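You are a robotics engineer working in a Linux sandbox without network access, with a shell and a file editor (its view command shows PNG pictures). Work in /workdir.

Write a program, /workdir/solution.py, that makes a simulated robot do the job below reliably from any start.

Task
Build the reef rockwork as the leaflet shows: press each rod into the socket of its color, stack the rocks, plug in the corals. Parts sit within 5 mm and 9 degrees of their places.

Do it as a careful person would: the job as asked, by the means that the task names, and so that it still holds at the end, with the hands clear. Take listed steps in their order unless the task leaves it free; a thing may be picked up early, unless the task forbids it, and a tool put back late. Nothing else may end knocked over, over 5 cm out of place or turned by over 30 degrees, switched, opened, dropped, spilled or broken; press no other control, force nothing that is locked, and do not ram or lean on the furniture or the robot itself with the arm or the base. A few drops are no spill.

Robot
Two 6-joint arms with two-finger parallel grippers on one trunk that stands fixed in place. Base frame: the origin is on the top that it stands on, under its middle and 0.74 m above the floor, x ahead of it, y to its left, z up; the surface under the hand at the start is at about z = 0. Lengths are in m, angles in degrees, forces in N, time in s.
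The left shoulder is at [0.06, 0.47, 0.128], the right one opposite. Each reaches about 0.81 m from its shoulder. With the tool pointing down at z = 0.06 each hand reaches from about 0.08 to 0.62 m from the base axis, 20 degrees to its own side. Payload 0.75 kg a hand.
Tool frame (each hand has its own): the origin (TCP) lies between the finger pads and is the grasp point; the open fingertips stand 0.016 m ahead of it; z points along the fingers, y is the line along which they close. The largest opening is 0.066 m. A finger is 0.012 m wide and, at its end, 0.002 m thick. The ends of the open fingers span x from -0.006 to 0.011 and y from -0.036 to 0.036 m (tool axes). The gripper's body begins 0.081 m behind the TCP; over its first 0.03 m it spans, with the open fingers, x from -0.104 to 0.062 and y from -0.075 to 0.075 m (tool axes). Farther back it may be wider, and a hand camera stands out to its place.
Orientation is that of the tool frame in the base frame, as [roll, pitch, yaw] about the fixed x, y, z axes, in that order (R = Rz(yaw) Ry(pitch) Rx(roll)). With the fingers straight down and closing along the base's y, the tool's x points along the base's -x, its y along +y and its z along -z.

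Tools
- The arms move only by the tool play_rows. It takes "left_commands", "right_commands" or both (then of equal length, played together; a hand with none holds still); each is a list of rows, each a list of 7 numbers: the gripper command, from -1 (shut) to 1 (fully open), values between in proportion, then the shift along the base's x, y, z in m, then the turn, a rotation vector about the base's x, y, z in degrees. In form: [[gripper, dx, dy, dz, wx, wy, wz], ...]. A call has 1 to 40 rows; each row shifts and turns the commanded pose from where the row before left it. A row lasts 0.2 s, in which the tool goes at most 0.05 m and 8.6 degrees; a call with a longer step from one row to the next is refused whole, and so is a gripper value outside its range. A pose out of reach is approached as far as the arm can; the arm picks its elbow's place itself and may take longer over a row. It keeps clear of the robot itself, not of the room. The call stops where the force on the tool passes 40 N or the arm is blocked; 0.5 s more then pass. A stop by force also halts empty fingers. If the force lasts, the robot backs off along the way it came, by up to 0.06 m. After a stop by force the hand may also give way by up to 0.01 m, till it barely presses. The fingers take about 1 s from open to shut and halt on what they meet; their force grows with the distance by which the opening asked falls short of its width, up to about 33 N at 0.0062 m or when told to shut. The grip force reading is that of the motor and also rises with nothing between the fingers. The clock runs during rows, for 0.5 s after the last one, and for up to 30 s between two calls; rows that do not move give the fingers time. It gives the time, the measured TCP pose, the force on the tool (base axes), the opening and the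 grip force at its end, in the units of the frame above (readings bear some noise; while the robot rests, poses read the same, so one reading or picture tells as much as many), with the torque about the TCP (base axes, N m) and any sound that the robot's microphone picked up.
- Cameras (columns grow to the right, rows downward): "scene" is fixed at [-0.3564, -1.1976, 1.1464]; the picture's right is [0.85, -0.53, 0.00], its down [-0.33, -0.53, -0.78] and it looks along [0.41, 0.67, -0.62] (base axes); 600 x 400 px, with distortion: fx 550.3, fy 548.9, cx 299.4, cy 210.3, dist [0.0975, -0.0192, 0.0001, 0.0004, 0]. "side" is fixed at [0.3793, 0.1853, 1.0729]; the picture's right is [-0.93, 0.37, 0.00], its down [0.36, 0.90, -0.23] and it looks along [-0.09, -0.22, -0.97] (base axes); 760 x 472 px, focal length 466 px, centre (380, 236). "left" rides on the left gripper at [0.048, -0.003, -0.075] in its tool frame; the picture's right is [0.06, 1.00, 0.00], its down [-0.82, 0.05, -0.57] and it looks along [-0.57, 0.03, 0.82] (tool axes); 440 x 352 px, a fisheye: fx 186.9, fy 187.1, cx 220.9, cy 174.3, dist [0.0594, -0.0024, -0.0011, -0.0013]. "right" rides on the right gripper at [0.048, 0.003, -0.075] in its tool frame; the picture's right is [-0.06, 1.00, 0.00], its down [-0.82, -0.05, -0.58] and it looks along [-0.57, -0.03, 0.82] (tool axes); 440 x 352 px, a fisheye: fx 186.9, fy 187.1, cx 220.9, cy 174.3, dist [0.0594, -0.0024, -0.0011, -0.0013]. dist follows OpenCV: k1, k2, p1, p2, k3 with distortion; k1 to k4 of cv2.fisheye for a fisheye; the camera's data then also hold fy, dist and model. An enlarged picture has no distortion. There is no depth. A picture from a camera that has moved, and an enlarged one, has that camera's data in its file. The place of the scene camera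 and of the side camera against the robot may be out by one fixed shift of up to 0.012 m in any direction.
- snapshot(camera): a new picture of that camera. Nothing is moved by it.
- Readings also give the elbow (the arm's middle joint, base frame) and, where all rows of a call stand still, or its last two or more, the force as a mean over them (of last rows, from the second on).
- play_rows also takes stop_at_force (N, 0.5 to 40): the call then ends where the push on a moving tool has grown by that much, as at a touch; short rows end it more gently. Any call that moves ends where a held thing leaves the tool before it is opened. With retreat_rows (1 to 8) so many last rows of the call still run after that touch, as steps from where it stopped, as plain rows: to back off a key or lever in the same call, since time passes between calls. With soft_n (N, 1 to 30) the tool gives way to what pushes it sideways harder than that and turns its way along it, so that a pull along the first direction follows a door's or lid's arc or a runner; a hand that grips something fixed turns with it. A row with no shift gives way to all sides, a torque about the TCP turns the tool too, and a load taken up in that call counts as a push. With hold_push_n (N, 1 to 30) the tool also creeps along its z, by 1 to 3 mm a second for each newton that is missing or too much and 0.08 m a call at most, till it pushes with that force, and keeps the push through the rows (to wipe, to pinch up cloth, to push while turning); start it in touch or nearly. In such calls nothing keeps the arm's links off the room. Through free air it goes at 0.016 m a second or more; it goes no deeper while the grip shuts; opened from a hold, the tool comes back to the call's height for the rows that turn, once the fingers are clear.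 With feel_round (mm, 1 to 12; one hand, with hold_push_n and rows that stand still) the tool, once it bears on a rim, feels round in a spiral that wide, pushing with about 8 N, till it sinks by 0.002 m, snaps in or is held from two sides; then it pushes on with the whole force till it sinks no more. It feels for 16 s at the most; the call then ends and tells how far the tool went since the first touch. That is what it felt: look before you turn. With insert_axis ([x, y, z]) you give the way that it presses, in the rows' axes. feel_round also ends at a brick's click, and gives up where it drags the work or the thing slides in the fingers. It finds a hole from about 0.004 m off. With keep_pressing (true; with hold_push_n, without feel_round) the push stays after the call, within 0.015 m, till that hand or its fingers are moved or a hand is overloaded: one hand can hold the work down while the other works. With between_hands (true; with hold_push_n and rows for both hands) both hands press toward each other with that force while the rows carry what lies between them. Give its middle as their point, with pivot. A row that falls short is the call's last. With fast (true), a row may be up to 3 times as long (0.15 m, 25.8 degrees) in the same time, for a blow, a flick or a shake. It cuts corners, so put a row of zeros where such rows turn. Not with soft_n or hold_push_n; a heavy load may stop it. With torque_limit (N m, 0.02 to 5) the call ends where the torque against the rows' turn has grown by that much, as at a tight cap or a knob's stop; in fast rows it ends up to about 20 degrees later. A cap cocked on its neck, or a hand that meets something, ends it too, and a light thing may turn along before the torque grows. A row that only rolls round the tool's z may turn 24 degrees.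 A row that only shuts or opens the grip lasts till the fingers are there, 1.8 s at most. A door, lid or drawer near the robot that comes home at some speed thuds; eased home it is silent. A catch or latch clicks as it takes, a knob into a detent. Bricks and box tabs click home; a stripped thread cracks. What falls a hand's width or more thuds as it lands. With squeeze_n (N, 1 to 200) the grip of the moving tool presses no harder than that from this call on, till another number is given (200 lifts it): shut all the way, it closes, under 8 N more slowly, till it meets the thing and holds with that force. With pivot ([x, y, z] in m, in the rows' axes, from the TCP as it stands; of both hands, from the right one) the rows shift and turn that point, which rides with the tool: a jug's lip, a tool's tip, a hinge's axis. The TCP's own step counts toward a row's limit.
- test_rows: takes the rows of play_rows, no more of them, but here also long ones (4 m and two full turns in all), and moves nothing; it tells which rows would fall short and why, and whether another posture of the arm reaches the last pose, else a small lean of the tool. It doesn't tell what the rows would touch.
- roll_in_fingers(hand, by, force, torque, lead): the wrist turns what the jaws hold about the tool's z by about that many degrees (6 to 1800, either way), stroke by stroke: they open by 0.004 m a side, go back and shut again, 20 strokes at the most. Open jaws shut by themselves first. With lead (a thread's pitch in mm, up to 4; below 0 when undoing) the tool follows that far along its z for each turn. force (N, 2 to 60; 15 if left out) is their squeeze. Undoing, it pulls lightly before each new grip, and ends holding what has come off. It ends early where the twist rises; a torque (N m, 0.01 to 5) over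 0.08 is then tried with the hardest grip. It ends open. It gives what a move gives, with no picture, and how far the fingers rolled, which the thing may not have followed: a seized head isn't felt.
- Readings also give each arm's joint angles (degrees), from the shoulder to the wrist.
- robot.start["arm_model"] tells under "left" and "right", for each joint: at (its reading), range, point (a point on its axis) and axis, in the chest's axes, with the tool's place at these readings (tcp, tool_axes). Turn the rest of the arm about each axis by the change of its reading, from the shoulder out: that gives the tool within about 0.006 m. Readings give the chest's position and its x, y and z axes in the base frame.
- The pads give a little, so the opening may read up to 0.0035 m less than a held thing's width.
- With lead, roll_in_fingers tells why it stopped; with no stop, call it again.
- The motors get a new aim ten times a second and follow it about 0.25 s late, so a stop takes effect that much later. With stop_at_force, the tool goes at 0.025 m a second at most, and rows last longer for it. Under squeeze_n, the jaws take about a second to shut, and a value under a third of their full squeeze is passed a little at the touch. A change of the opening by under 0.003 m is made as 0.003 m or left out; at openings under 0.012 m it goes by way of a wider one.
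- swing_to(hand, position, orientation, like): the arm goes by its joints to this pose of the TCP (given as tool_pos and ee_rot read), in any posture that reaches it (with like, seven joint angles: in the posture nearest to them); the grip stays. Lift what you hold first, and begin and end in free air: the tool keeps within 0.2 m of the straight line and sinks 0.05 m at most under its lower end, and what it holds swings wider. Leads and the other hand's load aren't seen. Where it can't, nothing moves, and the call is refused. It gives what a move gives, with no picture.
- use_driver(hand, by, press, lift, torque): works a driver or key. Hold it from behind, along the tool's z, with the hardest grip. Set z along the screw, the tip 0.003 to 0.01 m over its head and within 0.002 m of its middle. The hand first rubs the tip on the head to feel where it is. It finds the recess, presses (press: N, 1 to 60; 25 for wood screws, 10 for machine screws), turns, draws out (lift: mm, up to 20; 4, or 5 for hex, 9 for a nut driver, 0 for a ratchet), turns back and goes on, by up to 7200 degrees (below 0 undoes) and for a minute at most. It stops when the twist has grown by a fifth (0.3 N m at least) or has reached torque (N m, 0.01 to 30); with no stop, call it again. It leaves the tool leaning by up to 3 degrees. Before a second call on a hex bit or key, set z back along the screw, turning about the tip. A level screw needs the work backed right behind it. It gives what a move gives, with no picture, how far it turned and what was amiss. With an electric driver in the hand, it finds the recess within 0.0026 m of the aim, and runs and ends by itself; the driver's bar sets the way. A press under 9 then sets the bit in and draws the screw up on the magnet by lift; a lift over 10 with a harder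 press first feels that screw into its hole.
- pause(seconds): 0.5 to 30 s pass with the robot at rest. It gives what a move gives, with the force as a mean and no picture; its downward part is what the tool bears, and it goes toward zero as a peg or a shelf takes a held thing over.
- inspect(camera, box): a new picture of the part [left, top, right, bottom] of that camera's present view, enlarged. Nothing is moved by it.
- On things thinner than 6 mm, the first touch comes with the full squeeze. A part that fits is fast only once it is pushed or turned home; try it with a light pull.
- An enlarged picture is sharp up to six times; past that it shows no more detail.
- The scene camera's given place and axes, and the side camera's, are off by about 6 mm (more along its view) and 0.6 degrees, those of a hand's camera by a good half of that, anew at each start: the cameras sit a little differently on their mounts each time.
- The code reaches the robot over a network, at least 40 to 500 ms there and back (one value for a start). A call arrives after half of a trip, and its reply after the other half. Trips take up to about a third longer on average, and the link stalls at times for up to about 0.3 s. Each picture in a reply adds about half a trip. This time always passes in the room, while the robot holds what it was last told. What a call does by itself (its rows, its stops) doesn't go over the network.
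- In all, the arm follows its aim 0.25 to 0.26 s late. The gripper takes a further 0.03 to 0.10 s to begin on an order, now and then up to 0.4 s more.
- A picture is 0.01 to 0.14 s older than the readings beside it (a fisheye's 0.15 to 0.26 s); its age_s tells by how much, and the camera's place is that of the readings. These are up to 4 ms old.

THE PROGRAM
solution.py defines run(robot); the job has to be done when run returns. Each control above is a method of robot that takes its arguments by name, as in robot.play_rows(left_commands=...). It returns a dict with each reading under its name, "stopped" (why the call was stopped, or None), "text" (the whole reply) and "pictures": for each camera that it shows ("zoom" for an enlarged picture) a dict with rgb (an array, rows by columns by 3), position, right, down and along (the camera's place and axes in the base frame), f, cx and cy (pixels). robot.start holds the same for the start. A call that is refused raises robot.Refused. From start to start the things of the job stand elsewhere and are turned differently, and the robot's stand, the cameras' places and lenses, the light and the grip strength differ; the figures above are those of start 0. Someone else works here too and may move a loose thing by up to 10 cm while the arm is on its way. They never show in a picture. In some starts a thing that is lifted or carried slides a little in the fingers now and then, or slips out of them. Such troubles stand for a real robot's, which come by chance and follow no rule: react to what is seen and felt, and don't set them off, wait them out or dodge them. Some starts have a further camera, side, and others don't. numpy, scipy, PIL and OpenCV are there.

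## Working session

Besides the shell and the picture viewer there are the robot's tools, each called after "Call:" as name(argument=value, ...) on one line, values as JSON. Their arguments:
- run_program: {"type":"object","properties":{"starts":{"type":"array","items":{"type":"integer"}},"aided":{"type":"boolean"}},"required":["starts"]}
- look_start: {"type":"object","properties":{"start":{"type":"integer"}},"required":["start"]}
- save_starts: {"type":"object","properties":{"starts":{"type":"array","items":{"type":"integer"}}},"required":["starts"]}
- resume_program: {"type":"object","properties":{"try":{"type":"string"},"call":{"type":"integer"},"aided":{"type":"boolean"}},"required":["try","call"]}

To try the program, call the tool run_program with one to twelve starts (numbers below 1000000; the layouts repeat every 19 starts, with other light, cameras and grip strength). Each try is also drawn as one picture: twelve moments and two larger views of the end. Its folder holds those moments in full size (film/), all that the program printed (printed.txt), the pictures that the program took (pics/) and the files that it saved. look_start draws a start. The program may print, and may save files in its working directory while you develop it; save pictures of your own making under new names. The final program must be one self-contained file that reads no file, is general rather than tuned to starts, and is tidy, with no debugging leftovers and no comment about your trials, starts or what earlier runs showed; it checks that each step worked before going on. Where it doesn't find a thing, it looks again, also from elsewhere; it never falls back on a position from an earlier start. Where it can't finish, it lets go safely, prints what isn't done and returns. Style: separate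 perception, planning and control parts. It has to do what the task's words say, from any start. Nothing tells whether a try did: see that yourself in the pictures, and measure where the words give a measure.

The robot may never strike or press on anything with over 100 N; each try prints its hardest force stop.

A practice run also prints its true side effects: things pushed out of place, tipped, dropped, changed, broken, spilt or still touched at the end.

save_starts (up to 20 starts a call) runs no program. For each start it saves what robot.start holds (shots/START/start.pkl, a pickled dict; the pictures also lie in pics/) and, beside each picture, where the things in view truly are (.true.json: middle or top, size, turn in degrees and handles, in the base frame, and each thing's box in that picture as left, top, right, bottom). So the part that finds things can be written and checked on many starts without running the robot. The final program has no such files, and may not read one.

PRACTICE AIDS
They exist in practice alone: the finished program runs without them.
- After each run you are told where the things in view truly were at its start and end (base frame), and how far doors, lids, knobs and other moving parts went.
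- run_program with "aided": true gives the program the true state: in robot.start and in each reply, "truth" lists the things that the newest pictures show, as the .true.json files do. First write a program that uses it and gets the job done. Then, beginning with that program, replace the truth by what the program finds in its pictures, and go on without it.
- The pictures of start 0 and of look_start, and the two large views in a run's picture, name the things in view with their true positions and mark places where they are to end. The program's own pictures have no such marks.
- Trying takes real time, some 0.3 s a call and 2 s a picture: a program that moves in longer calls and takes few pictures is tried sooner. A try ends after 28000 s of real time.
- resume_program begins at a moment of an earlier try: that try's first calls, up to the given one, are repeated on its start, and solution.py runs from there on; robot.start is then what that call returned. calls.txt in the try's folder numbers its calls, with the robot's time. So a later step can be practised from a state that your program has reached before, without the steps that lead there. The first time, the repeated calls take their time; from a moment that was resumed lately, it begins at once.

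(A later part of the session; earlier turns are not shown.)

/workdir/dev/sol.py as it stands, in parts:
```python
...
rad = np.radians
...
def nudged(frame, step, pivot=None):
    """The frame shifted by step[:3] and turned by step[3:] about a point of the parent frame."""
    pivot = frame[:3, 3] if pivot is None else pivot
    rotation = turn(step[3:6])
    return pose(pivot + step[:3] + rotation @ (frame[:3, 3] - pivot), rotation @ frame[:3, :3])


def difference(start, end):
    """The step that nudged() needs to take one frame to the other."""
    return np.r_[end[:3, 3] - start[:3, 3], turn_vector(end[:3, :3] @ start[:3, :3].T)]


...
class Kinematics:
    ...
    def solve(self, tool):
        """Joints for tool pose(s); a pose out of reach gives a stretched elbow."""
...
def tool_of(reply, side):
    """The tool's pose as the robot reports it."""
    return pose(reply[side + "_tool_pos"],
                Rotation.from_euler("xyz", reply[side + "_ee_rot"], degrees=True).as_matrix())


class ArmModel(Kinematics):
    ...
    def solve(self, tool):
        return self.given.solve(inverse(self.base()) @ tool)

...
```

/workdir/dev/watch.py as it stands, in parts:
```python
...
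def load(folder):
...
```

```bash
cd /workdir && cat dev/src/45_search.py dev/src/47_track.py dev/src/50_space.py; cat dev/watch.py dev/run_chaos.py dev/run_watch.py
```

```text
# =============================================================================
# Perception: searching the table for a thing
# =============================================================================

TABLE_AREA = ((-0.12, -0.72), (0.82, 0.72))


def area_round(thing, frame, margin):
    middle, half = apply(frame, UP * thing.height / 2)[:2], thing.size.max() / 2 + margin
    return middle - half, middle + half


def section(cloud, height):
    """Points that span the level cut through a convex body."""
    low, high = cloud[cloud[:, 2] <= height, None], cloud[None, cloud[:, 2] > height]
    return (low + (high - low) * (height - low[..., 2:]) / (high - low)[..., 2:]).reshape(-1, 3)[:, :2]


def contrast_kernel(points, cell):
    """Takes the mean within the points' hull less the mean of a band round it."""
    half = int((np.abs(points).max() + 0.014) / cell) + 1
    inner = np.zeros((2 * half + 1, 2 * half + 1), np.uint8)
    cv2.fillConvexPoly(inner, cv2.convexHull(((points[:, ::-1] / cell + half) * 16).astype(np.int32)), 1, shift=4)
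    away = cv2.distanceTransform(1 - inner, cv2.DIST_L2, 5) * cell
    band = (away > 0.003) & (away < 0.013)
    return (inner / inner.sum() - band / band.sum()).astype(np.float32)


class Search:
    """Lays several views onto level planes over an area, and finds where they agree on a thing."""

    def __init__(self, thing, views, scene, area=TABLE_AREA):
        self.thing, self.views, self.layers, self.likes = thing, views, {}, {}
        self.cell = 0.004 if np.ptp(area, axis=0).max() > 0.3 else 0.002
        axes = [np.arange(low, high, self.cell) for low, high in zip(*area)]
        self.grid = np.stack(np.meshgrid(*axes, [0.0], indexing="ij"), axis=-1)[:, :, 0]
        if isinstance(thing, Part):
            self.grid[..., 2] = scene.ground(self.grid)
        self.unexplained = [self._unexplained(view, scene.known([thing])) for view in views]

    def _unexplained(self, view, others):
        """Mask of the pixels that show neither the robot nor a known thing that might be mistaken."""
        clouds = [block.corners() for block in view.screens]
        clouds += [apply(other.frame, other.cloud) for other in others if isinstance(other, Leaflet)]
        clouds += [apply(other.frame, cloud) for other in others for cloud, colour in other.patches()
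                   if np.abs(np.subtract(TONES[colour], TONES[self.thing.colour])[:2]).max() < 0.2]
        return view.clear * (1 - cv2.dilate(view.silhouette(clouds), None, iterations=2))

    def _layer(self, colour, height):
        """How much the plane at this height shows the colour, on average over the views."""
        if colour not in self.likes:
            self.likes[colour] = [likeness(view.tones, colour) * mask for view, mask in zip(self.views, self.unexplained)]
        if (colour, height) not in self.layers:
            points, total, weights = self.grid + height * UP, 0.1 * 0.15, 0.15
            for view, like, mask in zip(self.views, self.likes[colour], self.unexplained):
                pixels, steepness = view.project(points), np.maximum(unit(view.eye - points)[..., 2], 0.0) ** 2
                total, weights = total + steepness * view.sample(like, pixels), weights + steepness * view.sample(mask, pixels)
            self.layers[colour, height] = (total / weights).astype(np.float32)
        return self.layers[colour, height]

    def _scores(self, posture):
        total, weights = 0.0, 0.0
        for cloud, colour in self.thing.patches():
            cloud = apply(posture, cloud)
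            low, span = cloud[:, 2].min(), np.ptp(cloud[:, 2])
            shares = (0.5,) if span < 0.012 else (0.25, 0.9) if span < 0.06 else (0.35, 0.65, 0.95)
            weight = (1.0 if colour == self.thing.colour else 0.35) / len(shares)
            for height in low + span * np.array(shares):
                layer = self._layer(colour, round(height, 3))
                total += weight * cv2.filter2D(layer, -1, contrast_kernel(section(cloud, height), self.cell),
                                               borderType=cv2.BORDER_REPLICATE)
                weights += weight
        return total / weights

    def proposals(self, postures, places, turns):
        """Scores and frames: the best few places, each with its best few distinct postures."""
        scores = np.array([self._scores(posture) for posture in postures])
        rim = int(self.thing.size[:2].min() / 2 / self.cell) + 1
        scores[:, :rim] = scores[:, -rim:] = scores[:, :, :rim] = scores[:, :, -rim:] = -1.0
        found, least = [], max(0.7 * scores.max(), 0.12)
        for _ in range(places):
            peak = self.grid[np.unravel_index(np.argmax(scores.max(axis=0)), scores.shape[1:])]
            near, here = norm(self.grid - peak) < 0.03, []
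            local = scores[:, near]
            for index in np.argsort(-local.max(axis=1)):
                frame = shifted(postures[index], self.grid[near][np.argmax(local[index])])
                if local[index].max() > least and len(here) < turns and all(
                        norm(difference(frame, other)[3:]) > rad(25) for _, other in here):
                    here.append((local[index].max(), frame))
            found += here
            scores[:, near] = -1.0
        return found


def fit_thing(thing, views, scene, guess):
    """Fits a thing that rests near the guessed pose, in the few views that show it best."""
    points = apply(guess, thing.cloud)
    middle = points.mean(axis=0)
    worth = [(view.shows(view.project(points[None])).mean() + 0.01) * unit(view.eye - middle)[2] / view.grain(middle) for view in views]
    views = [views[index] for index in np.argsort(worth)[::-1][:4]]
    lean = 0.15 if tilt_of(guess) > rad(10) else 0.04 if isinstance(thing, Rod) else 0.012
    spreads = (0.01, 0.01, 0.0, 0.0, 0.0, 0.1) if thing is scene.plate else (0.01, 0.01, 0.003, lean, lean, 0.3)
    spreads = (0.01, 0.01, 0.001, 0.0, 0.0, 0.3) if isinstance(thing, Holder) else spreads
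    return fit_pose(thing.contours, views, guess, spreads, pivot=middle, blocks=scene.hiding(thing))


def right_way_round(thing, views, scene, fit):
    """The best of a fit and the fits of the thing turned round or over."""
    if fit.agreement > 0.9 or fit.agreement < 0.25:
        return fit
    fits = [fit] + [fit_thing(thing, views, scene, frame) for frame in thing.lookalikes(fit.frame)]
    return max(fits, key=lambda each: each.agreement + 0.04 * (each is fit) + 0.04 * each.frame[2, 2])


def best_fit(thing, views, scene, area, postures, places, turns):
    best, result = 0.0, None
    for score, frame in Search(thing, views, scene, area).proposals(postures, places, turns):
        fit = fit_thing(thing, views, scene, frame)
        merit = fit.agreement * (score + 0.5) * np.clip(fit.seen / 0.15 - 1, 0.0, 1.0)
        if merit > best:
            best, result = merit, fit
    return result and right_way_round(thing, views, scene, result)


def locate(thing, views, scene, area=TABLE_AREA):
    """The best fit of the thing within an area, or None if nothing there looks like it."""
    fit = best_fit(thing, views, scene, area, thing.postures(), 3, 2)
    if fit is not None and fit.agreement < 0.75 and thing.rare_postures():
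        rare = best_fit(thing, views, scene, area_round(thing, fit.frame, 0.04), thing.rare_postures(), 1, 16)
        if rare is not None and rare.agreement > fit.agreement + 0.1:
            return rare
    return fit
# =============================================================================
# Perception: keeping the scene up to date
# =============================================================================

MOVED_BY = 0.13  # how far a loose thing may have been moved


def convincing(fit, least=0.45):
    return fit is not None and fit.count > 20 and fit.agreement > least


def outline_points(thing):
    """The corners of the box round a thing."""
    return apply(thing.frame, box_corners(thing.size * (-0.45, -0.45, 0.05), thing.size * (0.45, 0.45, 1.0)))


def track(thing, views, scene, least_seen=0.0):
    """Fits a known thing anew, or finds where it has been moved; tells whether the views show it."""
    fit = fit_thing(thing, views, scene, scene.resting(thing))
    if fit.seen < least_seen:
        return False
    fit = right_way_round(thing, views, scene, fit)
    if fit.agreement < 0.65:
        moved = locate(thing, views, scene, area_round(thing, thing.frame, MOVED_BY))
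        fit = moved if convincing(moved) and moved.agreement > fit.agreement + 0.1 else fit
    if convincing(fit):
        scene.move(thing, fit.frame)
    return convincing(fit)


def track_neighbours(part, views, scene):
    plate = scene.plate.frame
    for thing in scene.known([scene.leaflet, part]):
        if not thing.placed and min(block.distance(part.middle) for block in thing.blocks()) < 0.12:
            track(thing, views, scene, least_seen=0.55)
    if norm(difference(plate, scene.plate.frame)[:2]) < 0.006:  # it was measured better before
        scene.move(scene.plate, plate)


def fit_close(part, view, scene, guess):
    """Refines the pose of a part that is about to be grasped."""
    lean = 0.03 if tilt_of(guess) > rad(10) else 0.012
    return fit_pose(part.contours, [view], guess, (0.004, 0.004, 0.002, lean, lean, 0.05), (0.006, 0.003, 0.002, 0.0015),
                    pivot=apply(guess, UP * part.height / 2), blocks=scene.hiding(part))


def fit_held(part, view, held):
    """Fits a part that was taken at `held` in the tool frame; also tells whether it has slid from there."""
    def attempt(step, spreads, reaches):
        return fit_pose(part.contours, [view], view.tool @ nudged(held, step, PAD), spreads, reaches,
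                        axes=view.tool[:3, :3], pivot=apply(view.tool, PAD))

    firm = attempt(np.zeros(6), (0.0012, 0.0015, 0.0012, 0.02, 0.02, 0.02), (0.004, 0.002, 0.0015))
    pitches = (0.0,) if firm.agreement > 0.7 else (0.0, -0.25, 0.25, -0.5, 0.5)
    slides = (0.0, -0.016, -0.008, 0.008) if isinstance(part, Rod) and firm.agreement < 0.9 else (0.0,)
    steps = [np.r_[0, 0, 0, 0, pitch, 0] for pitch in pitches] + [np.r_[slide * held[:3, 2], 0, 0, 0] for slide in slides[1:]]
    loose = min((attempt(step, (0.006, 0.002, 0.006, 0.04, 0.2, 0.04), (0.01, 0.005, 0.002, 0.0015)) for step in steps),
                key=lambda fit: fit.misfit)
    slid = loose.misfit < 0.8 * firm.misfit - 0.00003
    return (loose if slid else firm), slid


def fit_plate(point, views, scene):
    """Refines the pose of the plate, with what it carries, from views of the place round a point."""
    plate = scene.plate
    fit = fit_pose(plate.contours, views, plate.frame, (0.004, 0.004, 0.0, 0.0, 0.0, 0.012), pivot=point, blocks=scene.hiding(plate))
    if convincing(fit):
        scene.move(plate, fit.frame)
    return fit


def fit_built(part, views, scene, guess, play=0.003):
    """Fits a part that is in or on its supports, or nearly."""
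    spreads = (play, play, play, 8 * play, 8 * play, 30 * play)
    hiding = scene.blocks([part, *(support for support in part.supports if isinstance(support, Rod))])
    return fit_pose(part.contours, views, guess, spreads, (2 * play, 0.003, 0.002, 0.0015), blocks=hiding)


def fit_placed(part, views, scene, guess):
    """The fit of a part that has been put in its place, or None if the views do not show it there."""
    if not isinstance(part, Coral):
        fit = fit_built(part, views, scene, guess)
        return fit if convincing(fit) else None
    # A coral's disc shows poorly on pale rock, so it is only sought along the axis of its hole.
    fit = max((fit_pose(part.contours, views, shifted(scene.goal(part), height * UP), (0.001, 0.001, 0.002, 0.02, 0.02, 0.0),
                        (0.002, 0.0015), blocks=scene.hiding(part)) for height in (0.0, 0.004, 0.008)),
              key=lambda each: each.agreement)
    return fit if convincing(fit, 0.52) else None


def plate_has_moved(view, scene):
    """Whether a view shows that the plate's rings, and the parts on it, are not where they were."""
    fit = fit_pose(lambda frame, eye: scene.plate.contours(frame, eye)[1:], [view], scene.plate.frame,
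                   np.full(6, 0.0005), (0.0015,), blocks=scene.hiding(scene.plate))
    return fit.count > 30 and fit.agreement < 0.3


def has_risen(part, view, scene, rise):
    """Whether a view shows a part that was in its place lifted by so much."""
    low, high = (fit_built(part, [view], scene, shifted(part.frame, height * UP), 0.0005) for height in (0.0, rise))
    return high.agreement > low.agreement + 0.2


def fit_supports(part, views, scene):
    """Refines the poses of what a part goes into or onto; tells whether the views show it."""
    fit_plate(scene.entries(part).mean(axis=0), views, scene)
    if isinstance(part, Rod):
        return convincing(fit_pose(ring_contours(part.colour), views, pose(scene.entries(part)[0]), np.full(6, 0.0005), (0.0015,)))
    fits = [fit_built(support, views, scene, support.frame, 0.0015) for support in part.supports]
    if isinstance(part, Coral) and convincing(fits[0]):
        part.supports[0].frame = fits[0].frame
    return all(convincing(fit) and norm(difference(fit.frame, support.frame)[:2]) < 0.003
               for fit, support in zip(fits, part.supports))
# =============================================================================
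# Planning: free space and paths
# =============================================================================

LOOSE_TOP = 0.07  # longer ways stay over this height, in case a loose part has been moved into them


def arm_blocks(model, q, gap=None):
    """An arm as an obstacle to the other one; given the fingers' gap, its hand is described closely."""
    elbow, wrist, tool = model.links(q)
    hand = [Block(tool @ pose((-0.03, 0.0, -0.1)), (0.095, 0.076, 0.116), 0.01)]
    if gap is not None:
        spheres = np.vstack([finger_spheres(gap) + (0, 0, 0, 0.003), PALM_SPHERES + (0, 0, 0, 0.008)])
        hand = [Block(tool @ pose(sphere[:3]), (0.0, 0.0, 0.0), sphere[3]) for sphere in spheres]
    return [capsule(model.shoulder, elbow, 0.055), capsule(elbow, wrist, 0.055), *hand]


def trunk_blocks(models):
    """The mast and the arms' pedestals."""
    blocks = [capsule((0, 0, -0.05), (0, 0, 0.03), 0.056), capsule((0, 0, 0.06), (-0.18, 0, 0.6), 0.036)]
    for model in models:
        foot = model.shoulder * (1, 1, 0)
        blocks += [capsule(foot, foot + 0.05 * UP, 0.066), capsule(foot, model.shoulder, 0.052),
                   Block(pose(foot), (0.088, 0.088, 0.004), 0.012)]
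    return blocks


class Space:
    """Tells how far one arm, with what it carries, stays from the obstacles."""

    def __init__(self, model, blocks, gap=FULL_GAP, load=None, touched=()):
        self.model, self.blocks, self.touched = model, list(blocks), list(touched)
        self.hand = np.vstack([finger_spheres(gap), PALM_SPHERES - (0, 0, 0, 0.006)])
        self.near = np.vstack([finger_spheres(gap)] + ([] if load is None else [load]))
< truncated lines 280-317 >
...ols)
        clear = np.full(len(q), -1.0)
        reached = self.model.slack(q) > 0
        if reached.any():
            clear[reached] = np.minimum(self.clearance(q[reached]), self.own_clearance(q[reached]) + room - 0.005)
        return q, np.where(clear >= room, clear, -1.0)

    def raised(self, q, height):
        """The posture with the tool higher by so much, drawn in where the arm needs that."""
        tool = shifted(self.model.forward(q), height * UP)
        inward = -np.array([np.cos(q[0]), np.sin(q[0]), 0.0])
        pulls = np.array([0.0, 0.01, 0.02, 0.04, 0.06, 0.09, -0.03, -0.06, 0.13, 0.18])
        options = self.model.solve(pose(tool[:3, 3] + np.outer(pulls, inward), tool[:3, :3]))
        usable = (self.model.slack(options) > min(0.0, self.model.slack(q))) & (np.abs(options - q).max(axis=1) < 1.5)
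        return options[np.argmax(usable)] if usable.any() else q

    def path(self, start, goal, room=0.02):
        """Joint waypoints from start to goal that keep clear, or None."""
        end_points = self.model.forward(np.array([start, goal]))[:, :3, 3]
        least = end_points[:, 2].min()
        if norm(np.diff(end_points[:, :2], axis=0)) > 0.06:
            least = max(least, LOOSE_TOP + (end_points[:, 2] - self.lowest(np.array([start, goal]))).max())
        neutral = self.model.solve(pose(self.model.shoulder + (0.3, 0.0, 0.15), hand_rotation(0.0)))

        def climb(q, height):
            lift = height - self.model.forward(q)[2, 3]
            return [self.raised(q, part * lift) for part in (0.0, 1 / 3, 2 / 3, 1.0)] if lift > 0 else [q]

        def routes():
            for height in np.arange(least, 0.36, 0.03):
                yield climb(start, height) + climb(goal, height)[::-1]
            for height, share in itertools.product((0.2, 0.3), (0.5, 0.0, 1.0)):
                first, last = climb(start, height), climb(goal, height)[::-1]
                drawn_in = [np.r_[q[0], neutral[1:5], start[5] * (1 - share) + goal[5] * share]
                            for q in (start, goal)]
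                yield first + drawn_in + last

        def keeps(samples, measure, wanted):
            # Near a tight end the path only has to be about as clear as that end.
            away = norm(self.model.forward(samples)[:, None, :3, 3] - end_points)
            near_ends = measure([start, goal]) - 0.002 + 0.15 * np.maximum(away - 0.04, 0.0)
            return np.all(measure(samples) >= np.minimum(wanted, near_ends.min(axis=1)))

        for wanted in (room, room / 3):
            for route in routes():
                samples = self.sampled(route)
                if keeps(samples, self.clearance, wanted) and keeps(samples, self.own_clearance, wanted - room):
                    return route
        return None

    def sampled(self, route):
        pieces = [route[0][None]]
        for a, b in zip(route, route[1:]):
            count = int(np.abs(b - a) @ (0.6, 0.6, 0.5, 0.2, 0.2, 0.1) / 0.02) + 1
            pieces.append(np.linspace(a, b, count + 1)[1:])
        return np.vstack(pieces)
"""Dev wrapper: runs sol.run with logging (truth only for the log)."""
import sys,pickle,traceback,copy,os; sys.path.insert(0,'/workdir/dev')
import sol
from sol import *
np.set_printoptions(suppress=True,linewidth=200,precision=1)
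LOG={'views':[],'fits':[],'states':[],'calls':[]}
R=[None]; T0=time.time(); OUT=[None]
NAME={'plate':'rock base plate'}
class Spy:
    def __init__(s,r): s.r=r; s.start=r.start; s.Refused=r.Refused; s.truth={t['name']:t for t in r.start.get('truth',[]) or []}; s.n=0; s.t=0; s.fresh=set()
    def __getattr__(s,k):
        f=getattr(s.r,k)
        def g(**kw):
            o=f(**kw); s.n+=1; s.t=o.get('time_s',s.t)
            if k=='play_rows':
                LOG['calls'].append((s.n,kw,{x:y for x,y in o.items() if x not in ('pictures','truth')}))
                extra=[l for l in o['text'].split('\n') if l.strip() and ("out of reach" in l or not l.startswith(("left","right","chest","time_s","stops so far")))]
                if extra or o['stopped']: say('!!',o['stopped'],str(extra)[:260])
            for t in o.get('truth',[]) or []:
                old=s.truth.get(t['name'])
                if old and t['name'] not in s.fresh and norm(np.subtract(old['centre'],t['centre']))>.012 and not any(a.load is not None and a.load.name==t['name'] for a in (B[0].crew.arms.values() if B[0] else ())):
                    say('** moved',t['name'],old['centre'],old['yaw'],old['tilt'],'->',t['centre'],t['yaw'],t['tilt'])
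                s.truth[t['name']]=t
            return o
        return g
B=[None]
def say(*a):
    if OUT[0] is None: OUT[0]=open('trace.txt','w')
    print('%4d %4.0f'%(R[0].n if R[0] else 0,R[0].t if R[0] else 0),*a,file=OUT[0],flush=True)
def err(thing,frame):
    t=R[0].truth.get(NAME.get(thing.name,thing.name)) if R[0] else None
    if t is None: return ''
    e=(apply(frame,UP*thing.height/2)-t['centre'])*1e3
    return 'err %s tilt %.0f/%.0f'%(e,np.degrees(tilt_of(frame)),t['tilt'])+('' if isinstance(thing,RoundPart) else ' yaw %.0f'%np.degrees(wrap(heading_of(frame[:3,0])-rad(t['yaw']))))
def fs(fit): return 'None' if fit is None else 'a%.2f s%.2f n%d'%(fit.agreement,fit.seen,getattr(fit,'count',0))
def ids(views): return [getattr(v,'id',-1) for v in views]
def wrap_fn(owner,name,after):
    f=getattr(owner,name)
    def g(*a,**k):
        t=time.process_time(); r=f(*a,**k); after(r,time.process_time()-t,*a,**k); return r
    setattr(owner,name,g)
def frames(sc): return [(None if t.frame is None else t.frame.copy(),t.placed) for t in sc.things]
def rec(kind,thing,views,fit,guess=None):
    LOG['fits'].append(dict(kind=kind,name=thing.name,views=ids(views),fit=fit,guess=guess,scene=frames(B[0].scene),truth=dict(R[0].truth),n=R[0].n))
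def on_view(v,dt,crew,arm,*a,**k):
    v.id=len(LOG['views']); c=copy.copy(v); c.rgb=cv2.imencode('.jpg',v.rgb,[1,97,cv2.IMWRITE_JPEG_SAMPLING_FACTOR,cv2.IMWRITE_JPEG_SAMPLING_FACTOR_444])[1]; c.n=R[0].n; c.truth=dict(R[0].truth); LOG['views'].append(c)
DEPTH=[0]
def install_hooks():
    wrap_fn(Crew,'look',on_view); wrap_fn(Crew,'look_at_load',on_view)
    def f(r,dt,thing,views,scene,area=None,*a,**k):
        rec('locate',thing,views,r); say('locate',thing.name,fs(r),err(thing,r.frame) if r else '','%.0fs'%dt, ids(views) if len(views)<4 else '')
    wrap_fn(sol,'locate',f)
    ft=sol.fit_thing
    def fit_thing(thing,views,scene,guess,*a,**k):
        r=ft(thing,views,scene,guess,*a,**k)
        if sys._getframe(1).f_code.co_name=='track': rec('track',thing,views,r,guess); say(' track',thing.name,fs(r),'d',difference(guess,r.frame)[:3]*1e3,err(thing,r.frame),ids(views))
        return r
    sol.fit_thing=fit_thing
    def f(r,dt,part,views,scene,guess,*a): rec('built',part,views,r,guess); say(' built',part.name,fs(r),'d',difference(guess,r.frame)[:3]*1e3,err(part,r.frame),ids(views))
    wrap_fn(sol,'fit_built',f)
    def f(r,dt,part,views,scene,guess):
        if isinstance(part,Coral): rec('built',part,views,r,guess); say(' plugged',part.name,fs(r),*(('d',difference(guess,r.frame)[:3]*1e3,err(part,r.frame)) if r else ()),ids(views))
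    wrap_fn(sol,'fit_placed',f)
    def f(r,dt,view,scene): r and say(' PLATE MOVED',view.id)
    wrap_fn(sol,'plate_has_moved',f)
    def f(r,dt,arm,q,o): say(' accepts',r)
    wrap_fn(Arm,'accepts',f)
    def f(r,dt,part,view,scene,guess): rec('close',part,[view],r,guess); say(' close',fs(r),'d',difference(guess,r.frame)[:3]*1e3,err(part,r.frame),view.id)
    wrap_fn(sol,'fit_close',f)
    def f(r,dt,part,view,held):
        r,slid=r
        if slid: say(' SLID')
        rec('held',part,[view],r,held); h=inverse(view.tool)@r.frame; d=difference(held,h)
        say(' held',fs(r),'gap %.1f'%(view.gap*1e3),'d',d[:3]*1e3,np.degrees(d[3:]),err(part,r.frame),view.id)
    wrap_fn(sol,'fit_held',f)
    def f(r,dt,point,views,scene): rec('plate',scene.plate,views,r); say(' plate',fs(r),err(scene.plate,r.frame),ids(views))
    wrap_fn(sol,'fit_plate',f)
    def f(r,dt,part,views,scene): r or say(' supports FAIL')
    wrap_fn(sol,'fit_supports',f)
    def f(r,dt,*a): say('calibrate',np.percentile(r[1],[50,85,100]).round(2).tolist(),len(r[1]),err(B[0].scene.plate,r[0]),*[np.round(m.errors/ERROR_SPREADS,1) for m in a[0]])
    wrap_fn(sol,'calibrate',f)
    def f(c,dt,pl,part,*a):
        say(' carry',None if c is None else '%s pitch %.0f roll %.0f %s'%(c.side,-np.degrees(np.arctan2(c.grasp[2,0],-c.grasp[2,2])),np.degrees(np.arcsin(c.grasp[2,1])),'' if c.final else 'STOP %s'%(c.target[:2,3]*1e3)),'%.0fs'%dt)
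    wrap_fn(Planner,'carry',f)
    P=[]
    def f(r,dt,arm,target,point,force): P.append((force,apply(arm.tool,point),arm.reply[arm.side+'_ft_force'][2]))
    wrap_fn(Arm,'push',f)
    bd=Arm.bear_down
    def bear_down(arm,target,point,*a,**k):
        P.clear(); g=apply(target,point); e0=(apply(arm.tool,point)-g)*1e3
        try: r=bd(arm,target,point,*a,**k)
        finally: say(' down',e0,' '.join('%d:%.0f'%(f,m)+'(%.1f %.1f %.1f)'%tuple((p-g)*1e3) for f,p,m in P))
        return r
    Arm.bear_down=bear_down
    def f(r,dt,arm,target,point=np.zeros(3),**k): say(' settle',(apply(arm.tool,point)-apply(target,point))*1e3)
    wrap_fn(Arm,'settle',f)
    def f(r,dt,self,arm,part):
        o=self.scene.offset(part); say(' check',r,'%.1f %.1f %.1f'%(o[0]*1e3,o[1]*1e3,np.degrees(o[2])),'TRUE',true_off(part))
    wrap_fn(Builder,'check',f)
    plan=Builder.advance
    def plan2(self,part):
        say('==',part.name,'real %.0f'%(time.time()-T0)); LOG['states'].append((R[0].n,part.name,snapshot(self))); return plan(self,part)
    Builder.advance=plan2
    init=Builder.__init__
    def init2(self,robot): init(self,robot); B[0]=self
    Builder.__init__=init2
    def pr(*a): say('PRINT',*a); print(R[0].n,*a)
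    sol.print=pr
def snapshot(b):
    arms=list(b.crew.arms.values()); r=b.robot; b.robot=None; fl=b.failures; b.failures=None; b.crew.__dict__.pop('prepare',None)
    for a in arms: a.robot=None; a.reply={k:v for k,v in a.reply.items() if k not in ('pictures','truth')}
    s=pickle.dumps(b); b.robot=r; b.failures=fl
    for a in arms: a.robot=r
    return s
def true_off(part):
    T=R[0].truth
    if part.name not in T or 'rock base plate' not in T: return ''
    p,t=T['rock base plate'],T[part.name]; P=flat_pose(*p['centre'][:2],rad(p['yaw']))
    e=(apply(inverse(P@part.seat),np.array(t['centre']))-UP*part.height/2)*1e3
    return '%s t%d'%(e,t['tilt'])+(' y%d'%np.degrees(wrap(rad(t['yaw']-p['yaw']))) if isinstance(part,Rock) else '')
def dump():
    for v in LOG['views']:
        for k in ('tones','clear'): v.__dict__.pop(k,None)
    pickle.dump(LOG,open('log.pkl','wb'))
def watched(robot,body=None):
    R[0]=Spy(robot); install_hooks()
    try: (body or sol.run)(R[0])
    except Exception: say(traceback.format_exc()); print(traceback.format_exc()[-900:])
    if B[0] and R[0].truth:
        for p in B[0].scene.parts: say('END',p.name,true_off(p))
    print('calls',R[0].n,'real %.0f cpu %.0f'%(time.time()-T0,time.process_time())); dump()
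def resumed(robot,folder,n,then=None):
    L=pickle.load(open(f'/workdir/runs/{folder}/log.pkl','rb')); n0,name,s=[x for x in L['states'] if x[0]==n][0]
    def body(r):
        b=pickle.loads(s); b.robot=r; r.n=n0; B[0]=b
        for a in b.crew.arms.values(): a.robot=r
        names=[p.name for p in b.scene.parts]
        b.failures=(Trouble,r.Refused); b.undone=b.scene.parts[names.index(name):]; b.crew.prepare=lambda: None
        def init(self,robot): self.__dict__.update(b.__dict__); B[0]=self
        Builder.__init__=init
        if then: return then(b)
        sol.run(r)
    watched(robot,body)
# ---- offline helpers
def load(folder):
    L=pickle.load(open(f'/workdir/runs/{folder}/log.pkl','rb'))
    for m in {id(v.model):v.model for v in L['views']}.values():
        if not hasattr(m,'given'):
            m.given=Kinematics.__new__(Kinematics); m.given.__dict__.update({k:getattr(m,k) for k in ('shoulder','upper','fore','hand','stops','low','high')}); m.errors=np.r_[m.errors,np.zeros(5)]
    class V:
        def __getitem__(s,i):
            if isinstance(i,(list,tuple)): return [s[k] for k in i]
            v=copy.copy(L['views'][i]); v.rgb=cv2.imdecode(v.rgb,1); return v
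    L['V']=V(); return L
def scene_of(rec):
    sc=Scene()
    for t,(f,p) in zip(sc.things,rec['scene']): t.frame,t.placed=f,p
    return sc,[t for t in sc.things if t.name==rec['name']][0]
def overlay(view,contours,im=None,col=(255,0,0)):
    im=view.rgb.copy() if im is None else im
    for c in contours:
        if len(c.points):
            for p in view.project(c.points): cv2.circle(im,tuple(int(x) for x in np.clip((p-.5)*16,-3e4,3e4)),10 if view.lens.fisheye else 20,col,-1,cv2.LINE_AA,4)
    return im
def adopt(b,robot):
    """Takes over a Builder state from another try of the same start."""
    for a in b.crew.arms.values():
        a._read(robot.start); a.sense=np.zeros(6); a.mark=a.motors; a.aimed=a.tool; a.opening=a.gap
        a.command=a.model.given.forward(a.motors+a.sag)
def pic_view(folder,name,model,gap=FULL_GAP):
    import json
    j=json.load(open(f'/workdir/runs/{folder}/pics/{name}.json')); j['rgb']=cv2.imread(f'/workdir/runs/{folder}/pics/{name}.png')[...,::-1].copy()
    return View(j,model,gap)
def state(folder,n=None):
    S=pickle.load(open(f'/workdir/runs/{folder}/log.pkl','rb'))['states']
    return pickle.loads(S[-1][2] if n is None else [x for x in S if x[0]==n][0][2])
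def chaos(seed,p=0.5,kinds=None):
    """Dev stress test: lets parts fall out of the fingers on their way."""
    rng=np.random.default_rng(seed); plan={}
    tr=Crew.travel
    def travel(crew,arm,goal):
        part=arm.load
        if part is not None and (kinds is None or isinstance(part,kinds)):
            if part.name not in plan: plan[part.name]=int(rng.choice([1,1,1,2,3])) if rng.random()<p else -1
            plan[part.name]-=1
            if plan[part.name]==0:
                sp=crew.space(arm); route=sp.path(arm.joints,goal)
                if route is not None:
                    S=sp.sampled(route); k=int(rng.integers(1,max(len(S)-1,2)))
                    arm.follow(S[1:k+1][::-2][::-1],step=0.04)
                    say('CHAOS drop',part.name,'from',arm.load_frame[:3,3]*1e3)
                    arm.opening=min(arm.gap+0.008,FULL_GAP); arm.follow(S[k:k+6][::-2][::-1],step=0.04); arm.wait(); arm.set_fingers(0.0)
                    R[0].snapshot(camera='scene'); t=R[0].truth[part.name]; say('CHAOS lands',t['centre'],t['yaw'],t['tilt'])
                    raise Trouble('dropped on purpose')
        return tr(crew,arm,goal)
    Crew.travel=travel
import sys; sys.path.insert(0,'/workdir/dev')
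import watch
def run(robot):
    watch.chaos(int(1e4*sum(abs(x) for x in robot.start['left_tool_pos']+robot.start['right_tool_pos'])))
    watch.watched(robot)
import sys; sys.path.insert(0,'/workdir/dev')
import watch
def run(robot): watch.watched(robot)
```

```bash
cd /workdir && cut -c1-330 runs/036_start1014/trace.txt | tail -12; sed -n 1,200p dev/src/20_geometry.py | sed -n '/^class Kinematics/,$p'
```

```text
  54  102 END orange rod [379.6 -34.3   4. ] t0
  54  102 END yellow rod [216.3 -22.4   4. ] t0
  54  102 END green rod [233.3 -45.2   4. ] t0
  54  102 END white rock [-332.   204.6  -18. ] t0 y68
  54  102 END beige rock [-229.6  381.2  -18. ] t0 y-40
  54  102 END purple rock [-322.8  225.   -18. ] t0 y99
  54  102 END long arch rock [ 276.7 -150.8  -60. ] t0 y142
  54  102 END pink rock [ 245.3 -320.1  -90. ] t0 y123
  54  102 END grey rock [ 99.3 186.2 -68. ] t0 y24
  54  102 END teal staghorn coral [-119.2   16.9 -106.5] t0
  54  102 END orange polyp coral [  -5.  -158.1  -75. ] t0
  54  102 END green brain coral [-490.2   29.   -88.5] t0
class Kinematics:
    """Closed-form model of one arm.

    Its joint vector holds the waist's heading, the angles of the upper arm from the vertical
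    and of the forearm from the upper arm, the forearm's roll, and the wrist's pitch and roll.
    """

    def __init__(self, model, chest):
        points = np.array(model["point"]) + chest
        self.shoulder = points[1]
        self.upper = norm(points[3] - points[1])
        self.fore = norm(points[5] - points[3])
        self.hand = norm(np.array(model["tcp"]) + chest - points[5])
        arm = points[3] - points[1]
        crank = np.arctan2(norm(arm[:2]), arm[2])
        crank *= np.sign(arm[:2] @ (points[5] - points[1])[:2])
        crank -= rad(model["at"][1])
        limits = rad(np.delete(np.array(model["range"], float), 2, axis=0))
        limits += np.array([0.0, crank, -crank, 0.0, 0.0, 0.0])[:, None]
        self.stops = limits.T
        self.low, self.high = limits[:, 0] + rad(4), limits[:, 1] - rad(4)
        # Keep away from the stretched elbow and from the wrist's singular posture.
        self.low[2], self.low[4] = rad(16), rad(14)
        self.low[3], self.high[3] = rad(-115), rad(115)

    def links(self, q):
        """Elbow, wrist and tool pose."""
        q = np.asarray(q)
        waist = about(2, q[..., 0])
        forearm = waist @ about(1, q[..., 1] + q[..., 2])
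        elbow = self.shoulder + self.upper * (waist @ about(1, q[..., 1]))[..., 2]
        wrist = elbow + self.fore * forearm[..., 2]
        tool = forearm @ about(2, q[..., 3]) @ about(1, q[..., 4]) @ about(2, q[..., 5])
        return elbow, wrist, pose(wrist + self.hand * tool[..., 2], tool)

    def forward(self, q):
        return self.links(q)[2]

    def solve(self, tool):
        """Joints for tool pose(s); a pose out of reach gives a stretched elbow."""
        reach = tool[..., :3, 3] - self.hand * tool[..., :3, 2] - self.shoulder
        waist = heading_of(reach)
        cosine = (norm(reach) ** 2 - self.upper ** 2 - self.fore ** 2) / (2 * self.upper * self.fore)
        elbow = np.arccos(np.clip(cosine, -1.0, 1.0))
        upper = np.arctan2(norm(reach[..., :2]), reach[..., 2]) - np.arctan2(
            self.fore * np.sin(elbow), self.upper + self.fore * np.cos(elbow))
        rest = np.swapaxes(about(2, waist) @ about(1, upper + elbow), -1, -2) @ tool[..., :3, :3]
        return np.stack([waist, upper, elbow,
                         np.arctan2(rest[..., 1, 2], rest[..., 0, 2]),
                         np.arccos(np.clip(rest[..., 2, 2], -1.0, 1.0)),
                         np.arctan2(rest[..., 2, 1], -rest[..., 2, 0])], axis=-1)

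    def slack(self, q):
        """How far the nearest joint is from its limit."""
        return np.minimum(q - self.low, self.high - q).min(axis=-1)

    def jacobian(self, q):
        here = self.forward(q)
        return np.array([difference(here, moved) for moved in self.forward(q + 1e-5 * np.eye(6))]).T / 1e-5
```

```bash
cd /workdir && cut -c1-400 runs/036_start1014/trace.txt | head -8; sed -n '/^class ArmModel/,/^class /p' dev/src/25_camera.py | head -70; cd dev; python3 - <<'E'
import pickle,numpy as np,sys
from sol import *
np.set_printoptions(suppress=True,precision=1,linewidth=200)
L=pickle.load(open('../runs/036_start1014/log.pkl','rb'))
for n,kw,o in L['calls'][-6:]:
    print(n,len(kw.get('right_commands',[])),o['right_joint angles'],o['right_tool_pos'],o['stopped'],[l for l in o['text'].split('\n') if 'reach' in l])
E
```

```text
  51   92 !! None ['right hand out of reach, approached as far as the arm can: row 28 (row 28: the arm is stretched; short by 0.019 m and 5.0 degrees)']
  51   92 PRINT Stopped: the right arm was stopped: out of reach
  54  102 PRINT Not done: orange rod, yellow rod, green rod, white rock, beige rock, purple rock, long arch rock, pink rock, grey rock, teal staghorn coral, orange polyp coral, green brain coral.
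  54  102 END orange rod [379.6 -34.3   4. ] t0
  54  102 END yellow rod [216.3 -22.4   4. ] t0
  54  102 END green rod [233.3 -45.2   4. ] t0
  54  102 END white rock [-332.   204.6  -18. ] t0 y68
  54  102 END beige rock [-229.6  381.2  -18. ] t0 y-40
class ArmModel(Kinematics):
    """An arm's kinematics with its hand camera and the corrections found by calibration."""

    def __init__(self, start, side):
        super().__init__(start["arm_model"][side], np.array(start["chest position"]))
        self.given = Kinematics(start["arm_model"][side], np.array(start["chest position"]))  # as the robot reckons
        self.side = side
        self.outward = np.sign(self.shoulder[1])
        self.lens = Lens(start["pictures"][side])
        self.given_mount = inverse(tool_of(start, side)) @ camera_of(start["pictures"][side])
        self.errors = np.zeros(17)  # six joint offsets, the camera's shift and turn, the base's shift and tilt
        self.cast = np.zeros(3, np.float32)  # undoes the camera's colour cast

    @property
    def offsets(self):
        return self.errors[:6]

    def mount(self, errors=None):
        return nudged(self.given_mount, (self.errors if errors is None else errors)[6:12])

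    def base(self, errors=None):
        return nudged(pose(), np.r_[(self.errors if errors is None else errors)[12:], 0.0], self.shoulder)

    def links(self, q):
        base, (elbow, wrist, tool) = self.base(), self.given.links(q)
        return apply(base, elbow), apply(base, wrist), base @ tool

    def solve(self, tool):
        return self.given.solve(inverse(self.base()) @ tool)

    def slack(self, q):
        return self.given.slack(q - self.offsets)

    def camera(self, motors, errors=None):
        """True camera pose(s) for the motors' readings."""
        errors = self.errors if errors is None else errors
        return self.base(errors) @ self.given.forward(motors + errors[:6]) @ self.mount(errors)

    def clear_pixels(self, lens, gap, load=None):
        """Mask of the pixels that show the room rather than the gripper, its load or the lens's rim."""
        bodies = gripper_corners(gap) + ([] if load is None else [load])
        mask = 1 - lens.silhouette([apply(inverse(self.mount()), body) for body in bodies])
        if lens.fisheye:
            rows, columns = np.indices(mask.shape)
            mask[(np.hypot(columns - lens.centre[0], rows - lens.centre[1]) > 208) | (rows > 315)] = 0
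        return mask


def finger_spheres(gap):
    """Spheres (x, y, z, radius) in the tool frame that fill both wedge-shaped fingers."""
    spheres = []
    for z in (0.0135, 0.007, -0.001, -0.011, -0.023, -0.038, -0.056):
        back = (0.016 - z) / 0.085
        radius = np.clip(0.001 + 0.015 * back, 0.002, 0.011)
        for x in np.linspace(-0.003 - 0.033 * back + radius, 0.008 + 0.018 * back - radius, 3):
            spheres += [(x, side * (gap / 2 + 0.003 * back + radius), z, radius) for side in (-1, 1)]
    return np.array(spheres)


def gripper_corners(gap):
    """Corners of convex pieces, in the tool frame, that cover the fingers with a small margin."""
    pieces = []
    for side, span in itertools.product((-1, 1), ((0.018, -0.01), (-0.01, -0.035), (-0.035, -0.066))):
        corners = []
        for z in span:
            back = (0.016 - z) / 0.085
            corners += [(x, side * (gap / 2 + y), z) for x in (-0.008 - 0.032 * back, 0.0125 + 0.017 * back)
                        for y in (-0.002, 0.005 + 0.034 * back)]
        pieces.append(np.array(corners))
    for side in (-1, 1):  # the sliders that carry them
47 0 [-10.1, -10.6, 0.0, 87.9, -0.2, 114.1, 0.1] [0.3124, -0.5157, 0.3036] None []
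50 0 [-10.1, -10.6, 0.0, 88.0, -0.2, 114.1, 0.1] [0.3123, -0.5159, 0.3038] None []
51 32 [66.0, 45.9, 0.0, 15.0, 5.1, 114.4, -122.1] [0.2632, 0.0252, 0.2415] None ['right hand out of reach, approached as far as the arm can: row 28 (row 28: the arm is stretched; short by 0.019 m and 5.0 degrees)']
52 0 [66.0, 45.9, 0.0, 15.0, 5.2, 114.3, -122.2] [0.2631, 0.0256, 0.2414] None []
53 5 [66.0, 45.9, 0.0, 15.0, 5.2, 114.3, -122.2] [0.2631, 0.0257, 0.2413] None []
54 28 [-9.2, -9.0, 0.0, 88.2, -2.3, 113.3, -0.1] [0.3189, -0.5195, 0.2951] None []
```

```bash
cd /workdir/dev; python3 - <<'E'
import pickle,numpy as np,sys
from sol import *
np.set_printoptions(suppress=True,precision=1,linewidth=200)
L=pickle.load(open('../runs/036_start1014/log.pkl','rb'))
m=[v.model for v in L['views'] if v.model.side=='right'][0]
print(np.degrees(m.low),np.degrees(m.high), np.degrees(m.stops))
C=L['calls']
i=[k for k,c in enumerate(C) if c[0]==51][0]
T=tool_of(C[i-1][2],'right')
print(np.degrees(m.given.solve(T)))
for r in C[i][1]['right_commands']:
    T=nudged(T,np.r_[r[1:4],rad(r[4:])])
    print(np.degrees(m.given.solve(T)),T[:3,3]*1e3)
print(np.degrees(m.given.solve(tool_of(C[i][2],'right'))))
E
```

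```text
[-171.   -88.8   16.  -115.    14.  -171. ] [171.   77.2 162.8 115.  122.  171. ] [[-175.   -92.8   -9.2 -175.  -105.  -175. ]
 [ 175.    81.2  166.8  175.   126.   175. ]]
[-10.2   0.6  76.7  -0.2 114.1   0.1]
[ -7.4   2.5  74.5   0.  113.9  -4.4] [ 325.9 -504.4  305.1]
[ -4.7   4.4  72.2   0.3 113.7  -8.9] [ 338.9 -491.8  306.1]
[ -1.9   6.2  69.9   0.5 113.5 -13.4] [ 351.2 -478.   306.9]
[  0.9   8.1  67.6   0.7 113.3 -18. ] [ 362.8 -463.   307.4]
[  3.7  10.   65.3   0.9 113.1 -22.5] [ 373.5 -446.9  307.6]
[  6.5  11.9  63.    1.1 112.9 -27. ] [ 383.3 -429.8  307.5]
[  9.3  13.8  60.7   1.2 112.7 -31.5] [ 392.1 -411.7  307.2]
[ 12.   15.7  58.3   1.4 112.6 -36. ] [ 399.8 -392.7  306.5]
[ 14.8  17.6  56.    1.6 112.4 -40.5] [ 406.3 -372.9  305.7]
[ 17.6  19.5  53.6   1.7 112.2 -45. ] [ 411.6 -352.3  304.5]
[ 20.4  21.4  51.3   1.9 112.  -49.6] [ 415.5 -331.   303.1]
[ 23.2  23.3  48.9   2.1 111.9 -54.1] [ 418.1 -309.   301.4]
[ 26.   25.2  46.5   2.2 111.7 -58.6] [ 419.3 -286.6  299.5]
[ 28.8  27.1  44.1   2.4 111.5 -63.1] [ 419.  -263.8  297.3]
[ 31.6  29.   41.7   2.5 111.4 -67.6] [ 417.2 -240.7  294.9]
[ 34.4  31.   39.3   2.6 111.2 -72.1] [ 413.8 -217.3  292.2]
[ 37.2  32.9  36.8   2.8 111.1 -76.6] [ 408.9 -193.9  289.3]
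[ 40.   34.8  34.4   2.9 110.9 -81.1] [ 402.4 -170.5  286.2]
[ 42.8  36.8  31.9   3.1 110.8 -85.7] [ 394.2 -147.2  282.8]
[ 45.6  38.7  29.3   3.2 110.6 -90.2] [ 384.5 -124.1  279.2]
[ 48.4  40.7  26.8   3.3 110.5 -94.7] [ 373.2 -101.4  275.4]
[ 51.1  42.7  24.2   3.5 110.4 -99.2] [360.3 -79.1 271.3]
[  53.9   44.7   21.5    3.6  110.4 -103.7] [345.9 -57.5 267.1]
[  56.7   46.8   18.7    3.8  110.3 -108.2] [329.9 -36.5 262.6]
[  59.5   49.    15.8    3.9  110.4 -112.6] [312.4 -16.3 258. ]
[  62.3   51.2   12.6    4.1  110.5 -117.1] [293.5   3.  253.2]
[  65.1   53.8    8.9    4.3  110.9 -121.6] [273.2  21.3 248.1]
[  67.8   57.3    3.3    4.5  112.3 -125.9] [251.6  38.5 243. ]
[  67.8   56.    10.9    4.3  106.8 -126.4] [254.7  46.  218.4]
[  67.8   57.4   12.3    4.2  104.  -126.7] [258.4  54.9 198.3]
[  67.8   52.5   24.     3.8   96.4 -127.4] [258.6  52.8 185.9]
[  67.8   52.5   24.     3.8   96.4 -127.4] [258.6  52.8 185.9]
[  65.9   57.5    3.     5.2  114.9 -122. ]
```

```bash
cd /workdir/dev; python3 - <<'E'
import pickle,numpy as np,sys
from sol import *
np.set_printoptions(suppress=True,precision=1,linewidth=200)
L=pickle.load(open('../runs/036_start1014/log.pkl','rb'))
m=[v.model for v in L['views'] if v.model.side=='right'][0]
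C=L['calls']
T=tool_of(C[0][2],'right'); print(C[0][1].keys())
for n,kw,o in C:
    if 'right_commands' not in kw: continue
    for k,r in enumerate(kw['right_commands']):
        T=nudged(T,np.r_[r[1:4],rad(r[4:])])
        if n==51 and k>24: print('   ',np.degrees(m.given.solve(T)))
    print(n,np.degrees(m.given.solve(T)),np.degrees(m.given.solve(tool_of(o,'right'))),difference(T,tool_of(o,'right'))[:3]*1e3)
E
```

```text
dict_keys(['left_commands'])
2 [-10.3   0.9  77.1   0.  114.   -0.3] [-11.    2.   74.9   1.1 115.3  -0.6] [ 3.6 -0.8  5.5]
16 [ -9.4   0.7  78.4  -0.4 112.8   0.2] [-10.8   1.5  76.5   0.7 114.1  -0.3] [ 2.4 -3.1  5.5]
18 [ 6.4 14.4 63.3 -0.7 86.9  0.3] [ 5.5 15.3 61.2  0.7 89.  -0.5] [ 0.3 -1.5  4.3]
20 [ 36.   -0.1  79.3  -1.  112.2   0.5] [ 34.6   1.1  76.6   0.2 113.9  -0.2] [4.8 0.1 7.7]
22 [ 81.3   3.   76.5  -1.1 112.3   0.6] [ 80.6   2.8  75.5   0.1 113.6   0.4] [-0.5 -2.9  6.6]
24 [85.9 18.1 58.1 -1.1 93.4  0.4] [84.9 18.1 56.9  0.2 95.1  0. ] [ 2.3 -3.5  5.9]
26 [55.4 21.1 54.3 -1.2 92.2  0.4] [54.9 21.9 53.   0.2 93.3 -0.3] [0.  1.3 0.7]
28 [ -9.5  -0.1  78.8  -1.2 112.6   0.5] [ -9.9   1.   76.3  -0.3 114.2   0.1] [3.7 0.8 7.1]
    [  62.2   47.1   21.9    4.6  104.5 -117.3]
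    [  65.    48.9   19.7    4.8  104.2 -121.8]
    [  67.7   50.7   17.5    5.1  103.9 -126.3]
    [  67.7   51.9   20.1    5.   100.9 -126.7]
    [  67.7   53.8   20.7    4.9   98.4 -126.9]
    [  67.7   50.5   29.2    4.6   92.5 -127.5]
    [  67.7   50.5   29.2    4.6   92.5 -127.5]
51 [  67.7   50.5   29.2    4.6   92.5 -127.5] [  65.9   57.5    3.     5.2  114.9 -122. ] [  6.4 -27.7  62.6]
53 [  67.7   50.5   29.2    4.6   92.5 -127.5] [  66.    57.6    2.9    5.2  114.8 -122.1] [  6.3 -27.2  62.4]
54 [ -3.   -1.3  92.7  -2.6 101.    1.7] [ -9.2   2.3  76.9  -2.4 113.4  -0.1] [  9.7 -27.5  63.9]
```

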